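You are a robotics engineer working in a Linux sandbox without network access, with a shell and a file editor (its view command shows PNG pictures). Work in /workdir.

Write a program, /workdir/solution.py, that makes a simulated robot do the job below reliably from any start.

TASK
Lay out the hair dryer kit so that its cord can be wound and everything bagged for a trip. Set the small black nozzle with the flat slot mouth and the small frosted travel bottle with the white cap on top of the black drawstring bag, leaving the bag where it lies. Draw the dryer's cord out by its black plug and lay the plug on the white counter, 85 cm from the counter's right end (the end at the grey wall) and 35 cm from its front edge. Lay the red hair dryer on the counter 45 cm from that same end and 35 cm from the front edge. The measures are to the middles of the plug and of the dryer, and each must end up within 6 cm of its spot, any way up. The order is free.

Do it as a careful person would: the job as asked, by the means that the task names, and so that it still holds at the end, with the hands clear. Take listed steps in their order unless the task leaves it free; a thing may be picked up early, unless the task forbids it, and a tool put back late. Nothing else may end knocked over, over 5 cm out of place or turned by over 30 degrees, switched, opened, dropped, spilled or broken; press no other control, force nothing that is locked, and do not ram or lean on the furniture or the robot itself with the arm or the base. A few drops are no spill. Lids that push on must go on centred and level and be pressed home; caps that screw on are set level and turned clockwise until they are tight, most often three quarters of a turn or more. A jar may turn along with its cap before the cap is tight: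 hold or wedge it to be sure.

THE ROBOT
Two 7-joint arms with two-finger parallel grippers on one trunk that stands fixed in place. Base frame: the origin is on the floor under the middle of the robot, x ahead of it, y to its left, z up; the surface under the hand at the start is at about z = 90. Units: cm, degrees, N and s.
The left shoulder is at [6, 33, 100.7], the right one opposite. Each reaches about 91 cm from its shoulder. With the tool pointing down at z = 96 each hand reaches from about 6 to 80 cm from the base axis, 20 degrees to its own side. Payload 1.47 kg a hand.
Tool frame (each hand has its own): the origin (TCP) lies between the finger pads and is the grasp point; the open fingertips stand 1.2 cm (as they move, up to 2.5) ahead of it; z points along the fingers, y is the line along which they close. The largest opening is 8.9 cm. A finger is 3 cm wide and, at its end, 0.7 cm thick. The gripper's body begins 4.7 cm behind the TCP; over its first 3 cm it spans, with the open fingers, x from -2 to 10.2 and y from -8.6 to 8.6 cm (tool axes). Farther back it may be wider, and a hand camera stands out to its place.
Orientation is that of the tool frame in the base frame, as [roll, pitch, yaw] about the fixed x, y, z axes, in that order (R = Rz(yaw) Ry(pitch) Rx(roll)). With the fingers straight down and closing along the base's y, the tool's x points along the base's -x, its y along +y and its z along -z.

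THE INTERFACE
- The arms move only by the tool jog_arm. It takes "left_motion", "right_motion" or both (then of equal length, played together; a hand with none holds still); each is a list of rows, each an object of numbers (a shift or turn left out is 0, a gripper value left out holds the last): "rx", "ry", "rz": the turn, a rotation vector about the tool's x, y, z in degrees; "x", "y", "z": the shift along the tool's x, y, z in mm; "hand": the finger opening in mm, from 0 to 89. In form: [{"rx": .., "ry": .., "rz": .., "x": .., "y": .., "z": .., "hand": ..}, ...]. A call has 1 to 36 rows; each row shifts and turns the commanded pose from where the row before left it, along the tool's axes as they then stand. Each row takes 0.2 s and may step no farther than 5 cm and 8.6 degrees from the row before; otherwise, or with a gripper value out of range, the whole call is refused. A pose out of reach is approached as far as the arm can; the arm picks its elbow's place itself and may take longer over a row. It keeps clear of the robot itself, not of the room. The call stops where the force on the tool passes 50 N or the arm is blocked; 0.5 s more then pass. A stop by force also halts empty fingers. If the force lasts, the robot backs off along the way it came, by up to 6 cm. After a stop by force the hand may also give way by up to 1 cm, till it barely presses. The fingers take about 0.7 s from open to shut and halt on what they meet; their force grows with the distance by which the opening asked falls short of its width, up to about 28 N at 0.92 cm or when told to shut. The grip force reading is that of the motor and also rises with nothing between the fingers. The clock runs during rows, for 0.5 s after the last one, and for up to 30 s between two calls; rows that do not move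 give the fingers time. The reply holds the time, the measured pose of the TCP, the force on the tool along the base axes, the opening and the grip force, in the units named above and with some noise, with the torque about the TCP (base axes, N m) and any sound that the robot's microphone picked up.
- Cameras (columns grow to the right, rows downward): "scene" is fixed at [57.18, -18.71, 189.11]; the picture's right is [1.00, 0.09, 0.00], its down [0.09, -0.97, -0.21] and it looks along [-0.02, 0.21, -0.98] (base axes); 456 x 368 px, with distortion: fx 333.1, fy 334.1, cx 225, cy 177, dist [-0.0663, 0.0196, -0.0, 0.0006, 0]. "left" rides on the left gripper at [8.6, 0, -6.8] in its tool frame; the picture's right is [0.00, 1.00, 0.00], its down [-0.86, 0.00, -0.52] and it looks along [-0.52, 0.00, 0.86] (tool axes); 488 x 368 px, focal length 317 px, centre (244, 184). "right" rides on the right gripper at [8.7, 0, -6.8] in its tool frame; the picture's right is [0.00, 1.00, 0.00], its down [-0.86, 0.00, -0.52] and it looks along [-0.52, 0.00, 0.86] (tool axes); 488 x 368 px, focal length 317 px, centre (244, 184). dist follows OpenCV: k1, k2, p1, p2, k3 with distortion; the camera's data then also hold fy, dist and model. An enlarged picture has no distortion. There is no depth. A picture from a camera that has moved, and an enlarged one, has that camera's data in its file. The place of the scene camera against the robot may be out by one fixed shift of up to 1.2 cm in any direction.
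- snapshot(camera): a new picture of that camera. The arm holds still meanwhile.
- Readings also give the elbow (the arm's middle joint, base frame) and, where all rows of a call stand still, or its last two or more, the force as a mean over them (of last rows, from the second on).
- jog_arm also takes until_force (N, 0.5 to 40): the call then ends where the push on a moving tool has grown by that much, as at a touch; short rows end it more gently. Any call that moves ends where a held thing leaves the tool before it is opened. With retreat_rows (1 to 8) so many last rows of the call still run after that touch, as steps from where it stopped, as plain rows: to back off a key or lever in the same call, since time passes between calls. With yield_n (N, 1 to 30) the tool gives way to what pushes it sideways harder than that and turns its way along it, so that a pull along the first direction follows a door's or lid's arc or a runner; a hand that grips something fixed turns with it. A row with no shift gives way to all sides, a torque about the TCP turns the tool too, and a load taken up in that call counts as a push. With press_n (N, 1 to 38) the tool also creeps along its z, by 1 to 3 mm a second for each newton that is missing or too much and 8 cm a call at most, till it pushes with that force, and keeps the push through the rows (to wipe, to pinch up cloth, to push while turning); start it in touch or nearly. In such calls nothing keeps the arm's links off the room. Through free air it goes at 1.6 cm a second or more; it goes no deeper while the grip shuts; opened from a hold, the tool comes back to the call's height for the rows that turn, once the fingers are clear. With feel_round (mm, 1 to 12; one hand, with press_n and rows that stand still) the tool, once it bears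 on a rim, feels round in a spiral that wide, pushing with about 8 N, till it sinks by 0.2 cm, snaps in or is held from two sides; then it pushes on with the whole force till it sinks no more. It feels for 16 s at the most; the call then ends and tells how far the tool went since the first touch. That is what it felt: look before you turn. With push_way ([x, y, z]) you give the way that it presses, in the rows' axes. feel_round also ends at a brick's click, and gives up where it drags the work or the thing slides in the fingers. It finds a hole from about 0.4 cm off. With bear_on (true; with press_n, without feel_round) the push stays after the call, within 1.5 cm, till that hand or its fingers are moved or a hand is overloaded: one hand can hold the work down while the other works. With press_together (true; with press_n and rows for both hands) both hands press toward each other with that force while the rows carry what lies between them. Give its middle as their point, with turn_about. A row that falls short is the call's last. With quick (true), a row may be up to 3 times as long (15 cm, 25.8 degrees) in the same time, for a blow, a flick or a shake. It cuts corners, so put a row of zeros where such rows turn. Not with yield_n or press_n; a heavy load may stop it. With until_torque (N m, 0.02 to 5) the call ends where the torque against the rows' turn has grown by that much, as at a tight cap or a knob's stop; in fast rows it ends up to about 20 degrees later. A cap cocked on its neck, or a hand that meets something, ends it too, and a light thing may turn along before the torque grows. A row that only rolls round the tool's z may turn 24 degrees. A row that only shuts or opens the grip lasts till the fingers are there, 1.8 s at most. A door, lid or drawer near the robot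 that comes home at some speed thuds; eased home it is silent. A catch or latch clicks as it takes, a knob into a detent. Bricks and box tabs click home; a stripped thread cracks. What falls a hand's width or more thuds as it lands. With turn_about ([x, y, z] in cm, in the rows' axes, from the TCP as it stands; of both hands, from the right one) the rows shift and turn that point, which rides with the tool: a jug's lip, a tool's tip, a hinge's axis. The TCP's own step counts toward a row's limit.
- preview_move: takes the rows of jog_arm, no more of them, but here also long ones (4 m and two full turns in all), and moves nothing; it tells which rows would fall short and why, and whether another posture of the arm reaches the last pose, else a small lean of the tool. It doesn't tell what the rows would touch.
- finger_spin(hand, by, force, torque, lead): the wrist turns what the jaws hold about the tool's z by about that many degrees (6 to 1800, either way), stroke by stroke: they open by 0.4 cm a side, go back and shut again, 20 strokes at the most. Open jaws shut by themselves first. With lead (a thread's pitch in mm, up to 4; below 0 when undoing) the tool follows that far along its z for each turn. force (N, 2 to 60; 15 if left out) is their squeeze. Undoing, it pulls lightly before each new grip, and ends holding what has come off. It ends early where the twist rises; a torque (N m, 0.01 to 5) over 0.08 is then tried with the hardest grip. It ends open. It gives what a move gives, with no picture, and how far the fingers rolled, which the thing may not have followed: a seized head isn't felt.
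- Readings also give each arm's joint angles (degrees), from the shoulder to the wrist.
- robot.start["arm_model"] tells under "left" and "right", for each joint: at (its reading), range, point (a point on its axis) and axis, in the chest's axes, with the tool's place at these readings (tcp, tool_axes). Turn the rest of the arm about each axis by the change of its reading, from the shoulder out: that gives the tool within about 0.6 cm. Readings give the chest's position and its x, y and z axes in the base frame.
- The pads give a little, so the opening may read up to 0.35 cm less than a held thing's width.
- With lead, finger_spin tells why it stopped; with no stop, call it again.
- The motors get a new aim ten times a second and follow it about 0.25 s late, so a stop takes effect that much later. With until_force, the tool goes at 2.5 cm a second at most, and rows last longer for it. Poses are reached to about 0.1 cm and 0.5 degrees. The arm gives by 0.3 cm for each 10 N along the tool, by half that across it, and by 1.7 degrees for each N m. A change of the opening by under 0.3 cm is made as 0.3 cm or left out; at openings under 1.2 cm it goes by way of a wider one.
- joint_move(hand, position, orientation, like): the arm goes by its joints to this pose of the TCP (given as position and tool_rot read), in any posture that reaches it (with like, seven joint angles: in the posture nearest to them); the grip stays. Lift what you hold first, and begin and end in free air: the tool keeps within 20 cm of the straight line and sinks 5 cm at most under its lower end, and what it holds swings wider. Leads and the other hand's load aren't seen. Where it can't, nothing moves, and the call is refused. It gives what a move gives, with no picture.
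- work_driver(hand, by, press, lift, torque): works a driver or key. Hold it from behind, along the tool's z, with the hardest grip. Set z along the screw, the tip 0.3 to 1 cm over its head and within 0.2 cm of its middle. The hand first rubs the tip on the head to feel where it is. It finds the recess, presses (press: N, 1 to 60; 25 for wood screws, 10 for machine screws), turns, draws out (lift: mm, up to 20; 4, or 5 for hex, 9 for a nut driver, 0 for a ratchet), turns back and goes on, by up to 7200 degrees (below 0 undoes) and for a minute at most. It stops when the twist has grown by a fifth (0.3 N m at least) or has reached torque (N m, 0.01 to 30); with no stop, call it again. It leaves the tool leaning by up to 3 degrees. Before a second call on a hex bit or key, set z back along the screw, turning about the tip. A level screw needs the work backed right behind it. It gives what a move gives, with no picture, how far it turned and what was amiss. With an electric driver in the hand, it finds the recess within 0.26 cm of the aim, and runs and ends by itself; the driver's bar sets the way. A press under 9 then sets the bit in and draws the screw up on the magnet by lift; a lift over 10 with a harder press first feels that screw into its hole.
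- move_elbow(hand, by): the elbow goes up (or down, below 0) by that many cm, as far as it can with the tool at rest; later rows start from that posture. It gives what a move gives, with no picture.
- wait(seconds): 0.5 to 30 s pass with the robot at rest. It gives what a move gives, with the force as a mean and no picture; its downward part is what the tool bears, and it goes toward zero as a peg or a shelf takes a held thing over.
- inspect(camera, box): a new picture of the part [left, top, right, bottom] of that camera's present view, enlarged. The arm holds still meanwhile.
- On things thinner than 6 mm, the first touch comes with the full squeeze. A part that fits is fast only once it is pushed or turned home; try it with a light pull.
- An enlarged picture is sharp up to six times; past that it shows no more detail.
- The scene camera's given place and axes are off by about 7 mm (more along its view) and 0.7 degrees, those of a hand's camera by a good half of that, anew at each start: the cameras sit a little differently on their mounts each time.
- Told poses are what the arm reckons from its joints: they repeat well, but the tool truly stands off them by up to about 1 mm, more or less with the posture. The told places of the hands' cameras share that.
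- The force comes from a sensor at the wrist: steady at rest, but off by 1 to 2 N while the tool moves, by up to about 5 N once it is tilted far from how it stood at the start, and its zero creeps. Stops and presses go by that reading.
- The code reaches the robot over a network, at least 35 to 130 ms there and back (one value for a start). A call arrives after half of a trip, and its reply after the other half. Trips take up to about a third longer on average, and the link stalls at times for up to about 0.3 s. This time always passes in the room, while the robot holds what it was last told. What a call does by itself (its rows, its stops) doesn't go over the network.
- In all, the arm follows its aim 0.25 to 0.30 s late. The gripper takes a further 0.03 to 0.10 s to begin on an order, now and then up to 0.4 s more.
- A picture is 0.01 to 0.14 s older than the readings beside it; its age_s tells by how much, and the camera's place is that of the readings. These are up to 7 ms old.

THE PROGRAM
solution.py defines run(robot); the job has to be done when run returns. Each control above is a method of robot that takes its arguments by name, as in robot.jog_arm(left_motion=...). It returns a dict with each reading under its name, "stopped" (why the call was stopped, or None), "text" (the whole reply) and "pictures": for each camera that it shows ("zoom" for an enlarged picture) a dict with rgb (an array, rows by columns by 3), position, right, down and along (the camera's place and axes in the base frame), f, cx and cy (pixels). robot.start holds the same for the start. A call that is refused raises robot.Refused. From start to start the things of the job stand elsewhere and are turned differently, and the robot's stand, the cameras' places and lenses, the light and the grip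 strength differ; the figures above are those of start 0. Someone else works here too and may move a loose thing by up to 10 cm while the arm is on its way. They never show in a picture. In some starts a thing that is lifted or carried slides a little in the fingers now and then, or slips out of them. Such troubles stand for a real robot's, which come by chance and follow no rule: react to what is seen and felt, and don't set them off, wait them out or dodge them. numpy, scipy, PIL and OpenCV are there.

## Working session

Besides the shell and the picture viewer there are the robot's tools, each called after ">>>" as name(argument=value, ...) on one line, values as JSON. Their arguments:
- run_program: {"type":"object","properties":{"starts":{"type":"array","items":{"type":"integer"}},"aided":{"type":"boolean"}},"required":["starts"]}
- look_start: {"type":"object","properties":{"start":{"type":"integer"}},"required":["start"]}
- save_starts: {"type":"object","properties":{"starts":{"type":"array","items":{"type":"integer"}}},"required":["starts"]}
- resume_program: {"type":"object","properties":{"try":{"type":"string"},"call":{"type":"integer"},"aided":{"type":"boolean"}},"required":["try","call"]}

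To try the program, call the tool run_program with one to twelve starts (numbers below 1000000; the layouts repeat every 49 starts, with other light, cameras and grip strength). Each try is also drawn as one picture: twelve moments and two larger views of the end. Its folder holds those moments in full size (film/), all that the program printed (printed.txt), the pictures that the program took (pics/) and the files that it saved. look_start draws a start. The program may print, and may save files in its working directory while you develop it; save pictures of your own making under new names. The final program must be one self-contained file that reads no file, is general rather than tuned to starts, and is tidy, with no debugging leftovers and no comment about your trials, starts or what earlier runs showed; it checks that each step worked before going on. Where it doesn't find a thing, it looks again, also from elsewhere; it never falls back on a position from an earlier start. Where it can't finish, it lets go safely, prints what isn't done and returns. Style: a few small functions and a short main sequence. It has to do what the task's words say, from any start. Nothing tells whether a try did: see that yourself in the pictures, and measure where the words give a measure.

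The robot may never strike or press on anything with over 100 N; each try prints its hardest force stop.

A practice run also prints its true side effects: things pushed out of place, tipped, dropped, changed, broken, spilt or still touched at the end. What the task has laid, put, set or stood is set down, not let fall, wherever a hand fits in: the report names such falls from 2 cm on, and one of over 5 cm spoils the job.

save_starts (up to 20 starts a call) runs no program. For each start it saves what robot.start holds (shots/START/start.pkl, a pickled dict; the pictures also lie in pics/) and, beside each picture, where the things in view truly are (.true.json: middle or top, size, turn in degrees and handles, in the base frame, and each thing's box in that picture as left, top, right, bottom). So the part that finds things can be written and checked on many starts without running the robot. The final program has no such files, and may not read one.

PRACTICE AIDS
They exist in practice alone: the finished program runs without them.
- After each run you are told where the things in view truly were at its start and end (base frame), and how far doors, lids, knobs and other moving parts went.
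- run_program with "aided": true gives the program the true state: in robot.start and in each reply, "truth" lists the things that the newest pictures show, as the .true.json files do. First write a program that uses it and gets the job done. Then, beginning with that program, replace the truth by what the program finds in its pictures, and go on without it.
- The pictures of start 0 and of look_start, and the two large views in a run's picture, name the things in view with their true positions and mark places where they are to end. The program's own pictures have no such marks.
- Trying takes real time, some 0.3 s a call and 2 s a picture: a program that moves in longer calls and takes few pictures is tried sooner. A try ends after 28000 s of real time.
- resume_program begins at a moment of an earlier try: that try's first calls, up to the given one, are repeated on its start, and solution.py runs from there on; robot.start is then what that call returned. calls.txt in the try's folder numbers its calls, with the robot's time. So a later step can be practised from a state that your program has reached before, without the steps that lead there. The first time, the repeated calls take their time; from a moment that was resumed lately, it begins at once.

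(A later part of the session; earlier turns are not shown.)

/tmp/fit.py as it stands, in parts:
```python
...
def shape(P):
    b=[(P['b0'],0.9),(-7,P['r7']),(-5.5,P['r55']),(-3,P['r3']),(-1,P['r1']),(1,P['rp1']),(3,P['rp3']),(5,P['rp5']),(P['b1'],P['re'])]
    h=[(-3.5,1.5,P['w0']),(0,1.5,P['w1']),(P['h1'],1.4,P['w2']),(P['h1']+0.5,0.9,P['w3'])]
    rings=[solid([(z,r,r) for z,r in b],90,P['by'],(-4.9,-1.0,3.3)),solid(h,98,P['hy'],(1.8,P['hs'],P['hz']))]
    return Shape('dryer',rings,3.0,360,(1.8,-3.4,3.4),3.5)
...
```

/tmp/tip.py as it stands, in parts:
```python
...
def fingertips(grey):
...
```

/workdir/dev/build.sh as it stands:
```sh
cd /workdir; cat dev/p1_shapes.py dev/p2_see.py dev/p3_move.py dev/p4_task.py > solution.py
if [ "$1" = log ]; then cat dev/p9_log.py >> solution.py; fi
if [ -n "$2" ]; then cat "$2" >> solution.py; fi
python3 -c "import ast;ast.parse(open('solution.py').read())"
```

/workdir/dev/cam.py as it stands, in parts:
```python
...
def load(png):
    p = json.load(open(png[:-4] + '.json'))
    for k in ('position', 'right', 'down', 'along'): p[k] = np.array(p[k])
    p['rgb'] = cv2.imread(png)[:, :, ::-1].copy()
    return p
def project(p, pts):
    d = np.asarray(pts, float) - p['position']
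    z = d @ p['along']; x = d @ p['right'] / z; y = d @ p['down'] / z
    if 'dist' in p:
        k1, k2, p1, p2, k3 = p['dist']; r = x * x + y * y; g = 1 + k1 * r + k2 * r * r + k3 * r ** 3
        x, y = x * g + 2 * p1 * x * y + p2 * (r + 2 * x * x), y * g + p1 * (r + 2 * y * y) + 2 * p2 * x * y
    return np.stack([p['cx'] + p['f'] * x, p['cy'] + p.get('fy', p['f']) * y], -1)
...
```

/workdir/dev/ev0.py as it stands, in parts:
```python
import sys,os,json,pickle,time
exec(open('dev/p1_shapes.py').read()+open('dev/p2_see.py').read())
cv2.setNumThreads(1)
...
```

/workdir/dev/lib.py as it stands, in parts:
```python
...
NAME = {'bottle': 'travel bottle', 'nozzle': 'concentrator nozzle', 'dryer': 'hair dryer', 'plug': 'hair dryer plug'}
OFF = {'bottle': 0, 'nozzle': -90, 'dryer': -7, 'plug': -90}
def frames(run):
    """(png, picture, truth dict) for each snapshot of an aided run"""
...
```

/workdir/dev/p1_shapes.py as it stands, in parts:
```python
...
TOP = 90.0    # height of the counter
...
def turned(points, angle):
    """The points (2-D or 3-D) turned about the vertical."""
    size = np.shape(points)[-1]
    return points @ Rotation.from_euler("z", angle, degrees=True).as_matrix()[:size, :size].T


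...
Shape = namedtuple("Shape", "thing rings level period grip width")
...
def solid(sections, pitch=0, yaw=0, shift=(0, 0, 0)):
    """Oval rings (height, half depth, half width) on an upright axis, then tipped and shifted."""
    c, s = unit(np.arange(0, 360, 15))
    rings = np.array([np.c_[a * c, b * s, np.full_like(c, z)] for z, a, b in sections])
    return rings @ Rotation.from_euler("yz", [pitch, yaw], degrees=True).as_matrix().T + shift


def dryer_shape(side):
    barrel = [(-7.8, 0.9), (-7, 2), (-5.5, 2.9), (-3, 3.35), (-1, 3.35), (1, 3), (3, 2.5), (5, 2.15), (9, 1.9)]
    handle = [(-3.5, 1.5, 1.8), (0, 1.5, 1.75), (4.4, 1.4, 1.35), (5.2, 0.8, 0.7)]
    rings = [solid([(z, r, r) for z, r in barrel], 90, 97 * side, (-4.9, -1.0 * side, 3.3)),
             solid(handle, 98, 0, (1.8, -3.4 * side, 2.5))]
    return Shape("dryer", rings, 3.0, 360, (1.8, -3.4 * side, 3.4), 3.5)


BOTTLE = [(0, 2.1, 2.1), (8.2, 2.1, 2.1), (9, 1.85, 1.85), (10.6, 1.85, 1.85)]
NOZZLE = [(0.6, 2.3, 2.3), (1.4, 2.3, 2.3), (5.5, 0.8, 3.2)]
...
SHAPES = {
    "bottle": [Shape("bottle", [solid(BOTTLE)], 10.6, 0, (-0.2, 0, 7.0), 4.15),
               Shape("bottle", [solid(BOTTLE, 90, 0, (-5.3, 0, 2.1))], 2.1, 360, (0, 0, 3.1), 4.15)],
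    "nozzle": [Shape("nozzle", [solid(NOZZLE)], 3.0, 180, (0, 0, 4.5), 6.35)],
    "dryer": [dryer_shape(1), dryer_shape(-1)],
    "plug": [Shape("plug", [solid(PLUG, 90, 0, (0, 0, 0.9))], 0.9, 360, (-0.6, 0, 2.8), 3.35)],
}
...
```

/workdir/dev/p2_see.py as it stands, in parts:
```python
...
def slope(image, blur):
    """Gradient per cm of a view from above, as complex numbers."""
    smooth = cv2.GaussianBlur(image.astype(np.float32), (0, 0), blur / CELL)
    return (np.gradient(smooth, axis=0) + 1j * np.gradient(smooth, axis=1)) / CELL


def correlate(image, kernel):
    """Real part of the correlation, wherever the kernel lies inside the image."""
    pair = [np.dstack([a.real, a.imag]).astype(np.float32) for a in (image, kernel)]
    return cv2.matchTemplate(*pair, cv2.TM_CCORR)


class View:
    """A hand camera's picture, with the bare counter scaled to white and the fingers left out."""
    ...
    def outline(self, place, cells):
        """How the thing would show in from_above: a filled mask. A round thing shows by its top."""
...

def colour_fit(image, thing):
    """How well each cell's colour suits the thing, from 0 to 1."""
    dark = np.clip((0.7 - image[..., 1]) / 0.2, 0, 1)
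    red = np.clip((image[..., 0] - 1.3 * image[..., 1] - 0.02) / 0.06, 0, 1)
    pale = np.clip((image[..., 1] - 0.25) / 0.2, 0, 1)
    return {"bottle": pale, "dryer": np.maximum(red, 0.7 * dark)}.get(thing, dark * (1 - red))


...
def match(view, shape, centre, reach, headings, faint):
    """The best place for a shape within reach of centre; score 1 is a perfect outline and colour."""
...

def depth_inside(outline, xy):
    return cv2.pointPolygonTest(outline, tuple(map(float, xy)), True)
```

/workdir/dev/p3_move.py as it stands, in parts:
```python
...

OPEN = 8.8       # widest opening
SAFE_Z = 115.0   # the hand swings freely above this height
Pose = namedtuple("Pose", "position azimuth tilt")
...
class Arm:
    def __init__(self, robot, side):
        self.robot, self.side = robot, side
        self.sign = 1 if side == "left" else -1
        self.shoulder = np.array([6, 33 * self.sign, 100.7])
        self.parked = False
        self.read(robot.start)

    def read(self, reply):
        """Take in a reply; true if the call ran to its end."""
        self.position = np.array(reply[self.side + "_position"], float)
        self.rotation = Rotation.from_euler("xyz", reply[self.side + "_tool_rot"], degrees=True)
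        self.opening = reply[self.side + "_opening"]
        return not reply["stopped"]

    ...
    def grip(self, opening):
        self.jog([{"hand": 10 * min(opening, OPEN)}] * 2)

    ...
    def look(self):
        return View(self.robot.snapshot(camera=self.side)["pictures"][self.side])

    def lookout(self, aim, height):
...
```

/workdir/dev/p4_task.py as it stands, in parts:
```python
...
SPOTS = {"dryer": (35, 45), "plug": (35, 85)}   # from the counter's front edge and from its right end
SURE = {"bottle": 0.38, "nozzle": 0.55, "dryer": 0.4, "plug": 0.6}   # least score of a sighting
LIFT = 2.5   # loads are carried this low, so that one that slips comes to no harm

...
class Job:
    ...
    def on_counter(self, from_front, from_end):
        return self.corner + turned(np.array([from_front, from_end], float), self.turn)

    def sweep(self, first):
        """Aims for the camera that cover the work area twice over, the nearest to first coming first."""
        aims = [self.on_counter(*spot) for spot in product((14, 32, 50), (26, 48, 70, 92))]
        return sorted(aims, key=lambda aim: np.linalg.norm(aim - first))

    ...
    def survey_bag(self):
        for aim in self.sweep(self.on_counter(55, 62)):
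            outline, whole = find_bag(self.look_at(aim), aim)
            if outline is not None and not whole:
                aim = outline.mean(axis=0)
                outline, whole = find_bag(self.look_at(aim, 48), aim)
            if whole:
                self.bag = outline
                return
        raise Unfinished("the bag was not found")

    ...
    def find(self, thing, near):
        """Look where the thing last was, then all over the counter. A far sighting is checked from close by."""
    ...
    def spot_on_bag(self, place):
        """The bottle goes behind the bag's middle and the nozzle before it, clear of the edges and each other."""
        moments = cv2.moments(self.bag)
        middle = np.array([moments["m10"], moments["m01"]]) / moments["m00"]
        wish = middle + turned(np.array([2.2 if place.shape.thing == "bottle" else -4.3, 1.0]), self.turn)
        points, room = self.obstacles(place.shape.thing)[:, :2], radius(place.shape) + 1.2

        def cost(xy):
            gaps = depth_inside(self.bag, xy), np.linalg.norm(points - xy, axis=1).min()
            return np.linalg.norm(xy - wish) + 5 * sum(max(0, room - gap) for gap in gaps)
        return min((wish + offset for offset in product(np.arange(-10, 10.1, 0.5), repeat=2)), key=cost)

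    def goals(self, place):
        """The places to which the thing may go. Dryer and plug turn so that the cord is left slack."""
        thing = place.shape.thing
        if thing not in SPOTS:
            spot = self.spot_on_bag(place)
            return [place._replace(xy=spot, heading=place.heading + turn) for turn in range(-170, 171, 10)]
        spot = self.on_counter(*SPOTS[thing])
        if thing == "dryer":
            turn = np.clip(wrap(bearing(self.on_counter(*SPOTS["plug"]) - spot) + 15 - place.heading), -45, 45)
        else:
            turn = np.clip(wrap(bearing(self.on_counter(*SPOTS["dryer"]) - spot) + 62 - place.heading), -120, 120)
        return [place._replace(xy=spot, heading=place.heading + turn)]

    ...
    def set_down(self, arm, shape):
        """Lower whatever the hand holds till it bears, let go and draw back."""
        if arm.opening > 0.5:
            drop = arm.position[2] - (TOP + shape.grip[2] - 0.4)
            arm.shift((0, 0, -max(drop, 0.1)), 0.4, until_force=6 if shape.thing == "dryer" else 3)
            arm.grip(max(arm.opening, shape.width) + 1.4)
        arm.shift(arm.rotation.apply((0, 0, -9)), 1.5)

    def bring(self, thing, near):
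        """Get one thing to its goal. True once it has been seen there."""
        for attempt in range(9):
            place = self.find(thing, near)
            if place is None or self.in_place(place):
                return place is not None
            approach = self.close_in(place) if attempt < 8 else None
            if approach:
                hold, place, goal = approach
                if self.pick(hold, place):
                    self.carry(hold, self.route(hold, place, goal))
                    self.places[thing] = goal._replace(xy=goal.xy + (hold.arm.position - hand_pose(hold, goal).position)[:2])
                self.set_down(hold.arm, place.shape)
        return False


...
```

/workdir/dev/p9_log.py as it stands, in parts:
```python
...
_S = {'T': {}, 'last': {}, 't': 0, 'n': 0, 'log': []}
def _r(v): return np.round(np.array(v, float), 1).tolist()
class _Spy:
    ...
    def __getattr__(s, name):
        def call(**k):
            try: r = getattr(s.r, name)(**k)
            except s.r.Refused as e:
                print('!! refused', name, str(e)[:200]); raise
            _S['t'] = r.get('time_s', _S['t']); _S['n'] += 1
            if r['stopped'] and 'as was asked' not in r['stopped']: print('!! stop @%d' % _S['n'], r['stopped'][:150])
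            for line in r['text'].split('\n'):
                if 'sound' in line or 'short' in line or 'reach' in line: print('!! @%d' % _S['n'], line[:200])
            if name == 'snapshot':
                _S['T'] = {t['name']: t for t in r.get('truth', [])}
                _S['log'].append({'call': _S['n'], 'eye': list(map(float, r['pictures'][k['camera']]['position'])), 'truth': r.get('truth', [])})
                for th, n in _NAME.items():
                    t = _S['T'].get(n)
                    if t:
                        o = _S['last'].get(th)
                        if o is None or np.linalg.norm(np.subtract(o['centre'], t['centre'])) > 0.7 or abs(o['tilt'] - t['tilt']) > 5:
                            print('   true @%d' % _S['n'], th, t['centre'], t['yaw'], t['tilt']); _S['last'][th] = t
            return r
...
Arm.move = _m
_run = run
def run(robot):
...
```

```bash
cd /workdir; export OMP_NUM_THREADS=1; python3 - <<'EOF'
import re
p='dev/p1_shapes.py'; s=open(p).read()
a=s.index('def dryer_shape'); b=s.index('BOTTLE = ')
s=s[:a]+'''def dryer_shape(side):
    barrel = [(-7.5, 0.9), (-7, 1.8), (-5.5, 2.9), (-3, 3.35), (-1, 3.35), (1, 2.8), (3, 2.3), (5, 2.05), (8.3, 1.7)]
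    handle = [(-3.5, 1.5, 1.6), (0, 1.5, 1.6), (5, 1.4, 1.4), (5.5, 0.9, 0.9)]
    rings = [solid([(z, r, r) for z, r in barrel], 90, 100 * side, (-4.7, -1.7 * side, 3.3)),
             solid(handle, 98, 0, (2.1, -3.6 * side, 2.5))]
    return Shape("dryer", rings, 3.0, 360, (2.1, -3.6 * side, 3.4), 3.5)


'''+s[b:]
open(p,'w').write(s)
p='dev/p2_see.py'; s=open(p).read()
s=s.replace('''def colour_fit(image, thing):''','''def mount_error(grey, view, tips):
    """How far a hand camera sits off its given place, in its own axes, judged by the two open fingertips."""
    mask = cv2.fillConvexPoly(np.zeros((60, 80), np.uint8), np.array([(31, 10), (49, 10), (55, 14), (68, 59), (0, 59)]), 1)
    rim = slope(mask, 0.15)[:45]
    factors, misses = [], []
    for flip, tip in zip((1, -1), (tips - view.eye) @ view.axes.T):
        edges = -slope(np.log(grey[200:330, ::flip][:, 20:170] + 0.1), 0.15)
        scores = correlate(edges / np.hypot(abs(edges), 0.3), rim / abs(rim).sum())
        row, column = np.unravel_index(scores.argmax(), scores.shape)
        ray = ((np.arange(grey.shape[1])[::flip][column + 60], row + 210) - view.middle) / view.f
        factors.append(np.c_[np.eye(2), -ray])
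        misses.append(tip[:2] - ray * tip[2])
    error, residue = np.linalg.lstsq(np.vstack(factors), np.hstack(misses), rcond=None)[:2]
    return error if np.linalg.norm(error) < 1.8 and residue[0] < 0.03 else np.zeros(3)


def colour_fit(image, thing):''')
open(p,'w').write(s)
EOF
sed -i "s/'dryer': -7/'dryer': -11.5/" dev/lib.py dev/p9_log.py
cat > /tmp/val.py <<'EOF'
exec(open('/workdir/dev/lib.py').read())
import pickle
cv2.setNumThreads(1)
np.set_printoptions(linewidth=200,suppress=True,precision=2)
for s in (1,43,32):
    run='runs/010_start%d'%s; F=frames(run); st=pickle.load(open('shots/%d/start.pkl'%s,'rb'))
    for side in ('left','right'):
        v=View(st['pictures'][side]); rot=Rotation.from_euler('xyz',st[side+'_tool_rot'],degrees=True)
        tips=rot.apply([(1.5,-4.92,1.2),(1.5,4.92,1.2)])+st[side+'_position']
        g=v.rgb.max(axis=2); FF=[f for f in F if side in f[0]]
        for i,f in enumerate(FF[:4]):
            g=np.maximum(g,View(f[1]).rgb.max(axis=2)); d=mount_error(g,v,tips); print(s,side,i,d)
        n=0
        for f,p,T,c in FF[:22]:
            for th,nm in NAME.items():
                t=T.get(nm)
                if not t or t['centre'][2]>96.2: continue
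                uv=cam.project(p,t['centre']); dist=np.linalg.norm(p['position']-t['centre'])
                if 170<uv[0]<320 and 60<uv[1]<270 and dist<33:
                    out=[]
                    for k in (0,1):
                        w=View(p); w.eye=w.eye+k*d@w.axes
                        h=t['yaw']+OFF[th]
                        q=match(w,SHAPES[th][0],np.array(t['centre'][:2]),1.5,h+np.arange(-3,4,3.),th=='bottle')
                        e=q.xy-t['centre'][:2]
                        out.append((turned(e,-h) if th in('dryer','plug') else e,round(q.score,2),q.heading-h))
                    print('   ',c,th,round(dist),out)
EOF
python3 /tmp/val.py | sed 's/array//g; s/np.float64//g'
```

```text
1 left 0 [-0.07 -0.    1.13]
1 left 1 [-0.07 -0.    1.13]
1 left 2 [-0.07 -0.    1.13]
1 left 3 [-0.07 -0.    1.13]
    21 nozzle 29 [(([ 0.  , -0.15]), 0.78, (0.0)), (([0.15, 0.  ]), 0.75, (0.0))]
    27 bottle 28 [(([0.15, 0.  ]), 0.59, (3.0)), (([ 0.45, -0.3 ]), 0.6, (0.0))]
    27 plug 32 [(([ 0.28, -0.46]), 0.83, (0.0)), (([ 0.6 , -0.02]), 0.84, (0.0))]
    31 bottle 23 [(([0.3, 0. ]), 0.66, (3.0)), (([-0.15,  0.  ]), 0.69, (0.0))]
    33 bottle 18 [(([-0.15,  0.  ]), 0.74, (-3.0)), (([0., 0.]), 0.72, (0.0))]
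    49 bottle 27 [(([ 0. , -0.3]), 0.72, (3.0)), (([-0.15,  0.  ]), 0.75, (0.0))]
    53 nozzle 29 [(([ 0.  , -0.15]), 0.8, (0.0)), (([ 0.15, -0.15]), 0.75, (0.0))]
    57 nozzle 23 [(([ 0.15, -0.15]), 0.8, (0.0)), (([0., 0.]), 0.81, (0.0))]
    59 nozzle 18 [(([-0.15,  0.  ]), 0.77, (0.0)), (([0., 0.]), 0.74, (0.0))]
    67 bottle 13 [(([-0.45, -0.15]), 0.34, (-3.0)), (([-0.45,  0.  ]), 0.34, (3.0))]
    75 bottle 27 [(([ 0.3, -0.3]), 0.69, (3.0)), (([-0.15, -0.15]), 0.74, (-3.0))]
    75 nozzle 29 [(([ 1.35, -1.35]), 0.23, (-3.0)), (([1.5, 0.9]), 0.23, (3.0))]
    179 plug 31 [(([ 0.29, -0.16]), 0.86, (0.0)), (([ 0.44, -0.17]), 0.83, (0.0))]
    183 plug 23 [(([ 0.6 , -0.02]), 0.85, (0.0)), (([ 0.45, -0.02]), 0.85, (0.0))]
    185 plug 17 [(([ 0.3 , -0.01]), 0.84, (0.0)), (([ 0.45, -0.02]), 0.85, (0.0))]
    193 plug 12 [(([-0.81, -0.06]), 0.6, (0.0)), (([-1.34,  0.01]), 0.58, (0.0))]
    201 plug 31 [(([0.34, 0.  ]), 0.85, (0.0)), (([0.47, 0.07]), 0.81, (0.0))]
    205 bottle 27 [(([-0.15, -0.3 ]), 0.66, (0.0)), (([-0.15, -0.15]), 0.71, (3.0))]
    205 nozzle 29 [(([1.2, 0.9]), 0.28, (3.0)), (([1.5 , 1.05]), 0.3, (3.0))]
    209 bottle 27 [(([ 0.15, -0.3 ]), 0.69, (0.0)), (([-0.15, -0.15]), 0.72, (3.0))]
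    209 nozzle 29 [(([1.5 , 0.75]), 0.25, (3.0)), (([1.5 , 0.75]), 0.27, (3.0))]
1 right 0 [-0.27  0.34  0.13]
1 right 1 [-0.27  0.34  0.13]
1 right 2 [-0.27  0.34  0.13]
1 right 3 [-0.27  0.34  0.13]
    14 dryer 30 [(([-0.62, -0.52]), 0.55, (0.0)), (([-0.27, -0.19]), 0.56, (0.0))]
    80 dryer 30 [(([-0.55, -0.38]), 0.57, (0.0)), (([-0.2 , -0.06]), 0.56, (0.0))]
    84 dryer 26 [(([ 0.6 , -0.15]), 0.6, (0.0)), (([0.2 , 0.06]), 0.62, (0.0))]
    88 dryer 27 [(([ 0.6 , -0.15]), 0.53, (0.0)), (([0.2 , 0.06]), 0.54, (0.0))]
    92 dryer 30 [(([-0.55, -0.38]), 0.55, (0.0)), (([-0.27, -0.19]), 0.54, (0.0))]
    96 dryer 26 [(([ 0.6 , -0.15]), 0.61, (0.0)), (([0.2 , 0.06]), 0.63, (0.0))]
    100 dryer 27 [(([ 0.6 , -0.15]), 0.53, (0.0)), (([0.2 , 0.06]), 0.54, (0.0))]
    104 dryer 30 [(([-0.55, -0.38]), 0.56, (0.0)), (([-0.27, -0.19]), 0.55, (0.0))]
    108 dryer 27 [(([ 0.6 , -0.15]), 0.61, (0.0)), (([0.2 , 0.06]), 0.62, (0.0))]
    110 dryer 22 [(([ 0.67, -0.02]), 0.48, (-3.0)), (([0.27, 0.19]), 0.48, (-3.0))]
    114 dryer 30 [(([-0.62, -0.52]), 0.58, (0.0)), (([-0.27, -0.19]), 0.58, (0.0))]
    118 dryer 27 [(([ 0.73, -0.23]), 0.61, (0.0)), (([0.2 , 0.06]), 0.63, (0.0))]
    122 dryer 27 [(([ 0.6 , -0.15]), 0.54, (0.0)), (([0.2 , 0.06]), 0.54, (0.0))]
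    126 dryer 30 [(([-0.55, -0.38]), 0.56, (0.0)), (([-0.27, -0.19]), 0.55, (0.0))]
    130 dryer 26 [(([ 0.6 , -0.15]), 0.6, (0.0)), (([0.2 , 0.06]), 0.62, (0.0))]
    134 dryer 27 [(([ 0.6 , -0.15]), 0.53, (0.0)), (([0.2 , 0.06]), 0.54, (0.0))]
    138 dryer 30 [(([-0.55, -0.38]), 0.55, (0.0)), (([-0.27, -0.19]), 0.55, (0.0))]
    142 dryer 26 [(([ 0.6 , -0.15]), 0.6, (0.0)), (([0.2 , 0.06]), 0.62, (0.0))]
    146 dryer 27 [(([ 0.6 , -0.15]), 0.54, (0.0)), (([0.2 , 0.06]), 0.54, (0.0))]
43 left 0 [-0.15 -0.13  0.43]
43 left 1 [-0.15 -0.13  0.43]
43 left 2 [-0.15 -0.13  0.43]
43 left 3 [-0.15 -0.13  0.43]
    21 nozzle 29 [(([ 0.15, -0.15]), 0.79, (0.0)), (([ 0.3 , -0.15]), 0.76, (0.0))]
    27 bottle 27 [(([-0.15,  0.  ]), 0.53, (0.0)), (([0.15, 0.  ]), 0.51, (0.0))]
    31 bottle 23 [(([-0.3 , -0.15]), 0.51, (3.0)), (([-0.15,  0.  ]), 0.51, (3.0))]
    31 nozzle 25 [(([ 0.  , -0.15]), 0.74, (3.0)), (([ 0.15, -0.15]), 0.73, (0.0))]
    33 bottle 18 [(([-0.3,  0. ]), 0.58, (-3.0)), (([-0.15,  0.  ]), 0.51, (3.0))]
    49 bottle 28 [(([ 0.15, -0.3 ]), 0.65, (-3.0)), (([ 0.15, -0.15]), 0.62, (-3.0))]
    53 nozzle 29 [(([ 0.15, -0.15]), 0.77, (0.0)), (([ 0.45, -0.15]), 0.75, (-3.0))]
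    57 nozzle 23 [(([0., 0.]), 0.75, (0.0)), (([0.3, 0. ]), 0.73, (0.0))]
    59 nozzle 17 [(([-0.15,  0.  ]), 0.74, (0.0)), (([0.15, 0.  ]), 0.73, (3.0))]
    67 bottle 13 [(([-0.45, -0.15]), 0.31, (3.0)), (([-0.3 , -0.15]), 0.32, (3.0))]
    75 bottle 28 [(([ 0.3, -0.3]), 0.66, (3.0)), (([ 0.3 , -0.15]), 0.61, (3.0))]
    75 nozzle 29 [(([-1.5 , -1.35]), 0.23, (0.0)), (([-1.2 , -0.45]), 0.24, (3.0))]
    109 plug 31 [(([ 0.29, -0.38]), 0.82, (-3.0)), (([ 0.41, -0.46]), 0.81, (-3.0))]
    113 plug 23 [(([ 0.5 , -0.34]), 0.82, (-3.0)), (([ 0.58, -0.21]), 0.81, (-3.0))]
    115 plug 17 [(([ 0.29, -0.38]), 0.83, (0.0)), (([ 0.58, -0.21]), 0.82, (-3.0))]
    123 plug 12 [(([-1.42, -0.14]), 0.6, (0.0)), (([-1.14, -0.02]), 0.58, (0.0))]
    131 plug 31 [(([0.67, 0.02]), 0.81, (0.0)), (([0.6 , 0.15]), 0.79, (0.0))]
    135 bottle 28 [(([ 0.15, -0.15]), 0.63, (3.0)), (([ 0.3 , -0.15]), 0.6, (3.0))]
    135 nozzle 29 [(([-1.5, -0.3]), 0.27, (3.0)), (([-1.2 , -0.15]), 0.28, (3.0))]
    139 bottle 29 [(([ 0.3 , -0.15]), 0.6, (3.0)), (([ 0.3 , -0.15]), 0.59, (3.0))]
    139 nozzle 29 [(([-1.5 , -0.45]), 0.24, (3.0)), (([-1.2, -0.3]), 0.25, (3.0))]
43 right 0 [-0.06 -0.07  0.1 ]
43 right 1 [-0.06 -0.07  0.1 ]
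43 right 2 [-0.06 -0.07  0.1 ]
43 right 3 [-0.06 -0.07  0.1 ]
    14 dryer 30 [(([-0.13,  0.07]), 0.55, (0.0)), (([0., 0.]), 0.55, (0.0))]
    80 dryer 30 [(([-0.13,  0.07]), 0.56, (0.0)), (([0., 0.]), 0.55, (0.0))]
    84 dryer 27 [(([-0.26,  0.14]), 0.58, (0.0)), (([-0.06,  0.2 ]), 0.57, (0.0))]
    86 dryer 22 [(([-0.19,  0.27]), 0.48, (-3.0)), (([0.01, 0.34]), 0.49, (-3.0))]
    102 dryer 30 [(([-0.15,  0.04]), 0.52, (0.0)), (([0., 0.]), 0.53, (0.0))]
    144 dryer 30 [(([-0.15,  0.04]), 0.52, (0.0)), (([0., 0.]), 0.52, (0.0))]
32 left 0 [-0.16 -0.29  0.68]
32 left 1 [-0.16 -0.29  0.68]
32 left 2 [-0.16 -0.29  0.68]
32 left 3 [-0.16 -0.29  0.68]
    21 nozzle 29 [(([-0.3, -0.3]), 0.81, (0.0)), (([ 0.15, -0.3 ]), 0.77, (0.0))]
    27 bottle 27 [(([ 0. , -0.3]), 0.59, (0.0)), (([ 0.15, -0.3 ]), 0.58, (0.0))]
    31 bottle 23 [(([-0.3, -0.3]), 0.73, (3.0)), (([-0.15, -0.15]), 0.7, (0.0))]
    33 bottle 18 [(([-0.3, -0.3]), 0.67, (0.0)), (([ 0.  , -0.15]), 0.61, (0.0))]
    49 bottle 30 [(([-0.3, -0.3]), 0.51, (0.0)), (([-0.15, -0.15]), 0.49, (0.0))]
    53 nozzle 29 [(([-0.3, -0.3]), 0.8, (0.0)), (([ 0.15, -0.3 ]), 0.76, (0.0))]
    77 bottle 30 [(([ 0.15, -0.45]), 0.46, (-3.0)), (([ 0.15, -0.3 ]), 0.45, (-3.0))]
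    77 nozzle 30 [(([0.6, 0. ]), 0.27, (0.0)), (([0.9, 0. ]), 0.29, (0.0))]
    111 plug 31 [(([-0.08, -0.13]), 0.82, (-3.0)), (([ 0.3 , -0.37]), 0.82, (-3.0))]
    115 plug 23 [(([ 0.21, -0.5 ]), 0.81, (-3.0)), (([ 0.5 , -0.33]), 0.81, (-3.0))]
    117 plug 17 [(([ 0.09, -0.41]), 0.79, (-3.0)), (([ 0.5 , -0.33]), 0.8, (-3.0))]
    125 plug 12 [(([-1.42, -0.11]), 0.63, (0.0)), (([-1.14,  0.  ]), 0.58, (0.0))]
    133 plug 31 [(([ 0.29, -0.52]), 0.82, (0.0)), (([ 0.48, -0.25]), 0.79, (0.0))]
    137 bottle 30 [(([ 0.  , -0.45]), 0.44, (0.0)), (([ 0.15, -0.3 ]), 0.45, (0.0))]
    137 nozzle 30 [(([0.9, 0.3]), 0.28, (-3.0)), (([1.35, 0.3 ]), 0.29, (-3.0))]
    141 bottle 30 [(([ 0.15, -0.45]), 0.43, (0.0)), (([ 0. , -0.3]), 0.44, (3.0))]
    141 nozzle 30 [(([1.05, 0.6 ]), 0.27, (-3.0)), (([ 0.9 , -0.15]), 0.27, (3.0))]
    151 plug 31 [(([ 0.22, -0.39]), 0.81, (0.0)), (([ 0.48, -0.25]), 0.78, (0.0))]
32 right 0 [-0.15  0.18  0.05]
32 right 1 [-0.15  0.18  0.05]
32 right 2 [-0.15  0.18  0.05]
32 right 3 [-0.15  0.18  0.05]
    14 dryer 30 [(([-0.13,  0.07]), 0.55, (0.0)), (([0.07, 0.13]), 0.55, (0.0))]
    58 nozzle 23 [(([0.  , 0.15]), 0.8, (0.0)), (([-0.15,  0.  ]), 0.78, (0.0))]
    60 nozzle 18 [(([0.3, 0. ]), 0.72, (0.0)), (([ 0.15, -0.15]), 0.72, (0.0))]
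    68 bottle 14 [(([0.15, 0.  ]), 0.26, (3.0)), (([-0.15,  0.15]), 0.27, (-3.0))]
    82 dryer 30 [(([-0.13,  0.07]), 0.55, (0.0)), (([0.07, 0.13]), 0.54, (0.0))]
    86 dryer 27 [(([0.14, 0.26]), 0.6, (0.0)), (([-0.12,  0.41]), 0.61, (0.0))]
    88 dryer 22 [(([0.14, 0.26]), 0.5, (0.0)), (([0.01, 0.34]), 0.5, (0.0))]
    104 dryer 30 [(([0., 0.]), 0.53, (0.0)), (([0.04, 0.15]), 0.53, (0.0))]
    146 dryer 30 [(([-0.14,  0.04]), 0.52, (0.0)), (([-0.1 ,  0.18]), 0.52, (0.0))]
```

```bash
cd /workdir; export OMP_NUM_THREADS=1; python3 - <<'EOF'
p='dev/p3_move.py'; s=open(p).read()
s=s.replace('''OPEN = 8.8       # widest opening
''','''OPEN = 8.9       # widest opening
FINGERTIPS = [(1.5, -4.92, 1.2), (1.5, 4.92, 1.2)]   # their corners next to the camera, in the open tool's frame
''')
s=s.replace('''        self.read(robot.start)

''','''        self.read(robot.start)
        self.first_view = View(robot.start["pictures"][side])
        self.first_tips = self.position + self.rotation.apply(FINGERTIPS)
        self.brightest = self.first_view.rgb.max(axis=2)   # over all pictures: only the fingers stay dark

''')
s=s.replace('''        return View(self.robot.snapshot(camera=self.side)["pictures"][self.side])
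''','''        view = View(self.robot.snapshot(camera=self.side)["pictures"][self.side])
        if self.opening > OPEN - 0.15:
            self.brightest = np.maximum(self.brightest, view.rgb.max(axis=2))
        view.eye += mount_error(self.brightest, self.first_view, self.first_tips) @ view.axes
        return view
''')
open(p,'w').write(s)

p='dev/p4_task.py'; s=open(p).read()
s=s.replace('''SURE = {"bottle": 0.38, "nozzle": 0.55, "dryer": 0.4, "plug": 0.6}   # least score of a sighting
''','''SURE = {"bottle": 0.38, "nozzle": 0.55, "dryer": 0.35, "plug": 0.6}   # least score of a sighting
LET_GO = {"bottle": 0.2, "nozzle": 0.55}   # height over the counter for letting go: pressed cloth slides away
''')
s=s.replace('''        for aim in self.sweep(self.on_counter(55, 62)):
            outline''','''        known = [] if self.bag is None else [self.bag.mean(axis=0)]
        for aim in known + self.sweep(self.on_counter(55, 62)):
            outline''')
s=s.replace('''drop = arm.position[2] - (TOP + shape.grip[2] - 0.4)''','''drop = arm.position[2] - (TOP + shape.grip[2] + LET_GO.get(shape.thing, -0.4))''')
s=s.replace('''            place = self.find(thing, near)
            if place is None or''','''            if thing not in SPOTS:
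                self.survey_bag()
            place = self.find(thing, near)
            if place is None or''')
open(p,'w').write(s)

p='dev/p1_shapes.py'; s=open(p).read()
s=s.replace('''(0, 0, 0.9))], 0.9, 360, (-0.6, 0, 2.8), 3.35)''','''(-0.4, 0, 0.9))], 0.9, 360, (-0.9, 0, 2.8), 3.35)''')
open(p,'w').write(s)

p='dev/p9_log.py'; s=open(p).read()
s=s.replace("def _r(v)","_F = open('log.txt', 'w')\ndef _p(*a): print(*a, file=_F, flush=True)\ndef _r(v)")
s=s.replace("print(","_p(").replace("def _p(*a): _p(","def _p(*a): print(")
s=s.replace("_S['log'].append({'call': _S['n'],","_S['log'].append({'call': _S['n'], 'side': k['camera'],")
s=s.replace("_p('cpu %.0f s' % (_time.process_time() - t0))","_p('cpu %.0f s' % (_time.process_time() - t0)); _p('mount', _S.get('m'))")
s=s.replace("_run = run","_me = mount_error\ndef mount_error(g, v, t):\n    e = _me(g, v, t); _S.setdefault('m', {})[round(v.eye[1])] = np.round(e, 2).tolist(); return e\n_run = run")
open(p,'w').write(s)
EOF
grep -n "mean(axis=0)" dev/p4_task.py; sh dev/build.sh log; tail -60 solution.py | head -20
```

```text
65:        known = [] if self.bag is None else [self.bag.mean(axis=0)]
69:                aim = outline.mean(axis=0)
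        def call(**k):
            try: r = getattr(s.r, name)(**k)
            except s.r.Refused as e:
                _p('!! refused', name, str(e)[:200]); raise
            _S['t'] = r.get('time_s', _S['t']); _S['n'] += 1
            if r['stopped'] and 'as was asked' not in r['stopped']: _p('!! stop @%d' % _S['n'], r['stopped'][:150])
            for line in r['text'].split('\n'):
                if 'sound' in line or 'short' in line or 'reach' in line: _p('!! @%d' % _S['n'], line[:200])
            if name == 'snapshot':
                _S['T'] = {t['name']: t for t in r.get('truth', [])}
                _S['log'].append({'call': _S['n'], 'side': k['camera'], 'eye': list(map(float, r['pictures'][k['camera']]['position'])), 'truth': r.get('truth', [])})
                for th, n in _NAME.items():
                    t = _S['T'].get(n)
                    if t:
                        o = _S['last'].get(th)
                        if o is None or np.linalg.norm(np.subtract(o['centre'], t['centre'])) > 0.7 or abs(o['tilt'] - t['tilt']) > 5:
                            _p('   true @%d' % _S['n'], th, t['centre'], t['yaw'], t['tilt']); _S['last'][th] = t
            return r
        return call
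def _wrap(cls, name, show):
```

```bash
cd /workdir; python3 - <<'EOF'
p='dev/p1_shapes.py'; s=open(p).read()
s=s.replace('''(-0.4, 0, 0.9))], 0.9, 360, (-0.9, 0, 2.8), 3.35)''','''(0.45, 0, 0.9))], 0.9, 360, (-0.6, 0, 2.8), 3.35)''')
open(p,'w').write(s)
p='dev/p2_see.py'; s=open(p).read()
s=s.replace('''def depth_inside(''','''def middle_of(outline):
    moments = cv2.moments(outline)
    return np.array([moments["m10"], moments["m01"]]) / moments["m00"]


def depth_inside(''')
open(p,'w').write(s)
p='dev/p4_task.py'; s=open(p).read()
s=s.replace("[self.bag.mean(axis=0)]","[middle_of(self.bag)]").replace("aim = outline.mean(axis=0)","aim = middle_of(outline)")
s=s.replace('''        moments = cv2.moments(self.bag)
        middle = np.array([moments["m10"], moments["m01"]]) / moments["m00"]
        wish = middle + ''','''        wish = middle_of(self.bag) + ''')
open(p,'w').write(s)
EOF
sh dev/build.sh log
cat > dev/brief.py <<'EOF'
import sys,re,glob
for d in sys.argv[1:]:
  for run in sorted(glob.glob('/workdir/runs/%s*'%d)):
    print('=====',run.split('/')[-1], open(run+'/calls.txt').read().split('\n')[-2])
    for l in open(run+'/log.txt'):
        l=l.rstrip()
        if l.startswith('  see'):
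            m=re.search(r'score ([\d.]+)(?: err ([\d.]+))?',l)
            if m.group(2) and float(m.group(2))<0.9: continue
            if float(m.group(1))<0.3: continue
        if l.startswith(('  release','bag','plan','cpu')): continue
        if l.startswith(('pick','carry')) and ' True' in l: l=' '.join(l.split()[:3])+' '+re.search(r'opening [\d.]+',l).group(0)[8:]; print('  ['+l+']',end=''); continue
        print(l[:170])
EOF
```

```text
(no output)
```

>>> run_program(starts=[1,2,3,4,5,7], aided=true)

```text
start 1: the program crashed; ended at 279 s after 205 calls; force stops 0; side effects: none; picture: runs/014_start1/film.png
truly, at the start (base frame, cm): concentrator nozzle middle [40.8, 13.4, 92.8], turned -81.0 degrees; drawstring bag middle [75.2, 0.2, 91.2], its own corners [[63.8, 16.1, 90.1], [72.9, -11.4, 91.5], [75.8, -11.9, 92.0], [82.2, 15.0, 94.6]], 58% lying open; travel bottle middle [28.1, 13.9, 95.1], turned 140.0 degrees; hair dryer plug middle [27.6, 6.0, 90.9], turned 92.0 degrees; white counter top [49.0, 11.0, 90.0], turned -90.0 degrees; hair dryer middle [50.0, -23.6, 92.1], turned 130.0 degrees; lid middle [28.1, 13.9, 99.8], turned 140.0 degrees; hair dryer cord middle [34.1, -11.6, 90.5]; hair dryer switch middle [52.0, -20.1, 94.2], slid to 0.0 (shut 0.0, open 2.2)
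truly, at the end (base frame, cm): concentrator nozzle middle [70.6, 5.0, 93.0], turned -101.0 degrees; drawstring bag middle [75.2, 0.2, 91.2], its own corners [[63.8, 16.1, 90.2], [72.9, -11.4, 91.5], [75.8, -11.9, 92.0], [82.3, 15.0, 94.5]], 58% lying open; travel bottle middle [77.4, 4.6, 95.3], turned 125.0 degrees; hair dryer plug middle [50.7, 30.5, 90.9], turned 60.0 degrees; white counter top [49.0, 11.0, 90.0], turned -90.0 degrees; hair dryer middle [50.6, -10.3, 92.2], turned 117.0 degrees
truly, parts that move: hair dryer switch slides from 0 (shut) to 22 (open) mm: 0 at the start, 0 to 0 on the way, 0 at the end; fan wheel turns from 0 (shut) to 360 (open) degrees: 0 at the start, 0 to 0 on the way, -0 at the end
{'bottle': True, 'nozzle': True, 'dryer': True, 'plug': True}
Traceback (most recent call last):
  File "solution.py", line 688, in run
    try: _run(_Spy(robot))
         ~~~~^^^^^^^^^^^^^
  File "solution.py", line 614, in run
    done = {thing: job.bring(thing, near[thing]) for thing in ("bottle", "nozzle", "dryer", "plug")}
                   ~~~~~~~~~^^^^^^^^^^^^^^^^^^^^
  File "solution.py", line 592, in bring
    self.survey_bag()
    ~~~~~~~~~~~~~~~^^
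  File "solution.py", line 653, in g
    out = f(self, *a, **k); show(self, out, *a, **k); return out
  File "solution.py", line 433, in survey_bag
    raise Unfinished("the bag was not found")
<run_path>.Unfinished: the bag was not found

start 2: the program crashed; ended at 188 s after 129 calls; force stops 0; side effects: none; picture: runs/014_start2/film.png
truly, at the start (base frame, cm): concentrator nozzle middle [48.1, 10.7, 92.8], turned 164.0 degrees; drawstring bag middle [75.2, 0.2, 91.2], its own corners [[63.8, 16.1, 90.1], [72.9, -11.4, 91.5], [75.8, -11.9, 92.0], [82.2, 15.0, 94.6]], 58% lying open; travel bottle middle [33.0, 21.9, 95.1], turned -34.0 degrees; hair dryer plug middle [27.6, 6.0, 90.9], turned 92.0 degrees; white counter top [49.0, 11.0, 90.0], turned -90.0 degrees; hair dryer middle [50.0, -23.6, 92.1], turned 130.0 degrees; lid middle [33.0, 21.9, 99.8], turned -34.0 degrees; hair dryer switch middle [52.0, -20.1, 94.2], slid to 0.0 (shut 0.0, open 2.2); hair dryer cord middle [34.1, -11.6, 90.5]
truly, at the end (base frame, cm): concentrator nozzle middle [70.5, 5.2, 93.0], turned 93.0 degrees; drawstring bag middle [75.2, 0.2, 91.2], its own corners [[63.8, 16.1, 90.2], [72.9, -11.4, 91.5], [75.8, -11.9, 92.0], [82.2, 15.0, 94.6]], 58% lying open; travel bottle middle [77.4, 4.8, 95.3], turned -41.0 degrees; hair dryer plug middle [27.6, 6.0, 90.9], turned 92.0 degrees; white counter top [49.0, 11.0, 90.0], turned -90.0 degrees; hair dryer middle [50.0, -23.6, 92.1], turned 130.0 degrees; hair dryer cord middle [34.1, -11.6, 90.5]
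truly, parts that move: hair dryer switch slides from 0 (shut) to 22 (open) mm: 0 at the start, 0 to 0 on the way, 0 at the end; fan wheel turns from 0 (shut) to 360 (open) degrees: 0 at the start, 0 to 0 on the way, 0 at the end
Traceback (most recent call last):
  File "solution.py", line 688, in run
    try: _run(_Spy(robot))
         ~~~~^^^^^^^^^^^^^
  File "solution.py", line 614, in run
    done = {thing: job.bring(thing, near[thing]) for thing in ("bottle", "nozzle", "dryer", "plug")}
                   ~~~~~~~~~^^^^^^^^^^^^^^^^^^^^
  File "solution.py", line 592, in bring
    self.survey_bag()
    ~~~~~~~~~~~~~~~^^
  File "solution.py", line 653, in g
    out = f(self, *a, **k); show(self, out, *a, **k); return out
  File "solution.py", line 433, in survey_bag
    raise Unfinished("the bag was not found")
<run_path>.Unfinished: the bag was not found

start 3: the program crashed; ended at 184 s after 141 calls; force stops 0; side effects: none; picture: runs/014_start3/film.png
truly, at the start (base frame, cm): concentrator nozzle middle [38.1, 14.3, 92.8], turned 70.0 degrees; drawstring bag middle [75.2, -4.8, 91.2], its own corners [[63.8, 11.1, 90.1], [72.9, -16.4, 91.5], [75.8, -16.9, 92.0], [82.2, 10.0, 94.6]], 58% lying open; travel bottle middle [41.5, 30.3, 95.1], turned -70.0 degrees; hair dryer plug middle [27.6, 1.0, 90.9], turned 92.0 degrees; white counter top [49.0, 6.0, 90.0], turned -90.0 degrees; hair dryer middle [50.0, -28.6, 92.1], turned 130.0 degrees; lid middle [41.5, 30.3, 99.8], turned -70.0 degrees; hair dryer cord middle [34.1, -16.6, 90.5]; hair dryer switch middle [52.0, -25.1, 94.2], slid to 0.0 (shut 0.0, open 2.2)
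truly, at the end (base frame, cm): concentrator nozzle middle [70.3, -0.1, 93.0], turned 70.0 degrees; drawstring bag middle [75.2, -4.8, 91.2], its own corners [[63.8, 11.1, 90.2], [72.9, -16.4, 91.5], [75.8, -16.9, 92.0], [82.2, 10.0, 94.6]], 58% lying open; travel bottle middle [77.4, -0.5, 95.3], turned -79.0 degrees; hair dryer plug middle [27.6, 1.0, 90.9], turned 92.0 degrees; white counter top [49.0, 6.0, 90.0], turned -90.0 degrees; hair dryer middle [50.0, -28.6, 92.1], turned 130.0 degrees; hair dryer switch middle [52.0, -25.1, 94.2], slid to 0.0 (shut 0.0, open 2.2); hair dryer cord middle [34.1, -16.6, 90.5]
truly, parts that move: hair dryer switch slides from 0 (shut) to 22 (open) mm: 0 at the start, 0 to 0 on the way, 0 at the end; fan wheel turns from 0 (shut) to 360 (open) degrees: 0 at the start, 0 to 0 on the way, 0 at the end
Traceback (most recent call last):
  File "solution.py", line 688, in run
    try: _run(_Spy(robot))
         ~~~~^^^^^^^^^^^^^
  File "solution.py", line 614, in run
    done = {thing: job.bring(thing, near[thing]) for thing in ("bottle", "nozzle", "dryer", "plug")}
                   ~~~~~~~~~^^^^^^^^^^^^^^^^^^^^
  File "solution.py", line 592, in bring
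    self.survey_bag()
    ~~~~~~~~~~~~~~~^^
  File "solution.py", line 653, in g
    out = f(self, *a, **k); show(self, out, *a, **k); return out
  File "solution.py", line 433, in survey_bag
    raise Unfinished("the bag was not found")
<run_path>.Unfinished: the bag was not found

start 4: the program crashed; ended at 162 s after 125 calls; force stops 0; side effects: none; picture: runs/014_start4/film.png
truly, at the start (base frame, cm): concentrator nozzle middle [43.6, 17.6, 92.8], turned 58.0 degrees; drawstring bag middle [80.2, 0.2, 91.2], its own corners [[68.8, 16.1, 90.1], [77.9, -11.5, 91.5], [80.8, -12.0, 92.0], [87.2, 15.0, 94.6]], 58% lying open; travel bottle middle [65.1, 22.9, 95.1], turned 44.0 degrees; hair dryer plug middle [32.6, 6.0, 90.9], turned 92.0 degrees; white counter top [54.0, 11.0, 90.0], turned -90.0 degrees; hair dryer middle [55.0, -23.6, 92.1], turned 130.0 degrees; hair dryer cord middle [39.1, -11.6, 90.5]; hair dryer switch middle [57.0, -20.1, 94.2], slid to 0.0 (shut 0.0, open 2.2); lid middle [65.1, 22.9, 99.8], turned 44.0 degrees
truly, at the end (base frame, cm): concentrator nozzle middle [76.0, 4.5, 93.0], turned 87.0 degrees; drawstring bag middle [80.2, 0.2, 91.2], its own corners [[68.8, 16.0, 90.2], [77.9, -11.5, 91.5], [80.8, -12.0, 92.0], [87.3, 15.0, 94.5]], 58% lying open; travel bottle middle [82.5, 4.5, 95.3], turned 44.0 degrees; hair dryer plug middle [32.6, 6.0, 90.9], turned 92.0 degrees; white counter top [54.0, 11.0, 90.0], turned -90.0 degrees; hair dryer middle [55.0, -23.6, 92.1], turned 130.0 degrees; hair dryer cord middle [39.1, -11.6, 90.5]
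truly, parts that move: hair dryer switch slides from 0 (shut) to 22 (open) mm: 0 at the start, 0 to 0 on the way, 0 at the end; fan wheel turns from 0 (shut) to 360 (open) degrees: 0 at the start, 0 to 0 on the way, 0 at the end
Traceback (most recent call last):
  File "solution.py", line 688, in run
    try: _run(_Spy(robot))
         ~~~~^^^^^^^^^^^^^
  File "solution.py", line 614, in run
    done = {thing: job.bring(thing, near[thing]) for thing in ("bottle", "nozzle", "dryer", "plug")}
                   ~~~~~~~~~^^^^^^^^^^^^^^^^^^^^
  File "solution.py", line 592, in bring
    self.survey_bag()
    ~~~~~~~~~~~~~~~^^
  File "solution.py", line 653, in g
    out = f(self, *a, **k); show(self, out, *a, **k); return out
  File "solution.py", line 433, in survey_bag
    raise Unfinished("the bag was not found")
<run_path>.Unfinished: the bag was not found

start 5: the program crashed; ended at 156 s after 127 calls; force stops 0; side effects: none; picture: runs/014_start5/film.png
truly, at the start (base frame, cm): concentrator nozzle middle [40.3, 17.0, 92.8], turned -150.0 degrees; drawstring bag middle [75.2, 5.2, 91.2], its own corners [[63.8, 21.1, 90.1], [72.9, -6.4, 91.5], [75.8, -6.9, 92.0], [82.2, 20.0, 94.6]], 58% lying open; travel bottle middle [55.8, 30.4, 95.1], turned -138.0 degrees; hair dryer plug middle [27.6, 11.0, 90.9], turned 92.0 degrees; white counter top [49.0, 16.0, 90.0], turned -90.0 degrees; hair dryer middle [50.0, -18.6, 92.1], turned 130.0 degrees; hair dryer cord middle [34.1, -6.6, 90.5]; lid middle [55.8, 30.4, 99.8], turned -138.0 degrees; hair dryer switch middle [52.0, -15.1, 94.2], slid to 0.0 (shut 0.0, open 2.2)
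truly, at the end (base frame, cm): concentrator nozzle middle [70.8, 10.3, 93.0], turned -85.0 degrees; drawstring bag middle [75.2, 5.2, 91.2], its own corners [[63.8, 21.1, 90.2], [72.9, -6.4, 91.5], [75.8, -6.9, 92.0], [82.2, 20.0, 94.6]], 58% lying open; travel bottle middle [77.4, 10.4, 95.3], turned -138.0 degrees; hair dryer plug middle [27.6, 11.0, 90.9], turned 92.0 degrees; white counter top [49.0, 16.0, 90.0], turned -90.0 degrees; hair dryer middle [50.0, -18.6, 92.1], turned 130.0 degrees; hair dryer cord middle [34.1, -6.6, 90.5]
truly, parts that move: hair dryer switch slides from 0 (shut) to 22 (open) mm: 0 at the start, 0 to 0 on the way, 0 at the end; fan wheel turns from 0 (shut) to 360 (open) degrees: 0 at the start, 0 to 0 on the way, 0 at the end
Traceback (most recent call last):
  File "solution.py", line 688, in run
    try: _run(_Spy(robot))
         ~~~~^^^^^^^^^^^^^
  File "solution.py", line 614, in run
    done = {thing: job.bring(thing, near[thing]) for thing in ("bottle", "nozzle", "dryer", "plug")}
                   ~~~~~~~~~^^^^^^^^^^^^^^^^^^^^
  File "solution.py", line 592, in bring
    self.survey_bag()
    ~~~~~~~~~~~~~~~^^
  File "solution.py", line 653, in g
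    out = f(self, *a, **k); show(self, out, *a, **k); return out
  File "solution.py", line 433, in survey_bag
    raise Unfinished("the bag was not found")
<run_path>.Unfinished: the bag was not found

start 7: the program ran to its end; ended at 237 s after 179 calls; force stops 0; side effects: none; picture: runs/014_start7/film.png
truly, at the start (base frame, cm): concentrator nozzle middle [51.1, 15.7, 92.8], turned 133.0 degrees; drawstring bag middle [75.2, 0.2, 91.2], its own corners [[63.8, 16.1, 90.1], [72.9, -11.5, 91.5], [75.8, -12.0, 92.0], [82.2, 15.0, 94.6]], 58% lying open; travel bottle middle [41.3, 12.4, 95.1], turned 127.0 degrees; hair dryer plug middle [27.6, 6.0, 90.9], turned 92.0 degrees; white counter top [49.0, 11.0, 90.0], turned -90.0 degrees; hair dryer middle [50.0, -23.6, 92.1], turned 130.0 degrees; lid middle [41.3, 12.4, 99.8], turned 127.0 degrees; hair dryer cord middle [34.1, -11.6, 90.5]; hair dryer switch middle [52.0, -20.1, 94.2], slid to 0.0 (shut 0.0, open 2.2)
truly, at the end (base frame, cm): concentrator nozzle middle [71.1, 4.2, 93.0], turned 92.0 degrees; drawstring bag middle [75.2, 0.2, 91.2], its own corners [[63.8, 16.0, 90.2], [72.9, -11.5, 91.5], [75.8, -12.0, 92.0], [82.3, 15.0, 94.5]], 58% lying open; travel bottle middle [77.6, 4.3, 95.3], turned 127.0 degrees; hair dryer plug middle [50.1, 31.1, 90.9], turned 61.0 degrees; white counter top [49.0, 11.0, 90.0], turned -90.0 degrees; hair dryer middle [49.8, -9.5, 92.1], turned 118.0 degrees; hair dryer cord middle [40.9, 11.5, 90.7]
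truly, parts that move: hair dryer switch slides from 0 (shut) to 22 (open) mm: 0 at the start, 0 to 0 on the way, 0 at the end; fan wheel turns from 0 (shut) to 360 (open) degrees: 0 at the start, 0 to 0.5 on the way, 0.5 at the end
{'bottle': True, 'nozzle': True, 'dryer': True, 'plug': True}
{'bottle': True, 'nozzle': True, 'dryer': True, 'plug': True}
```

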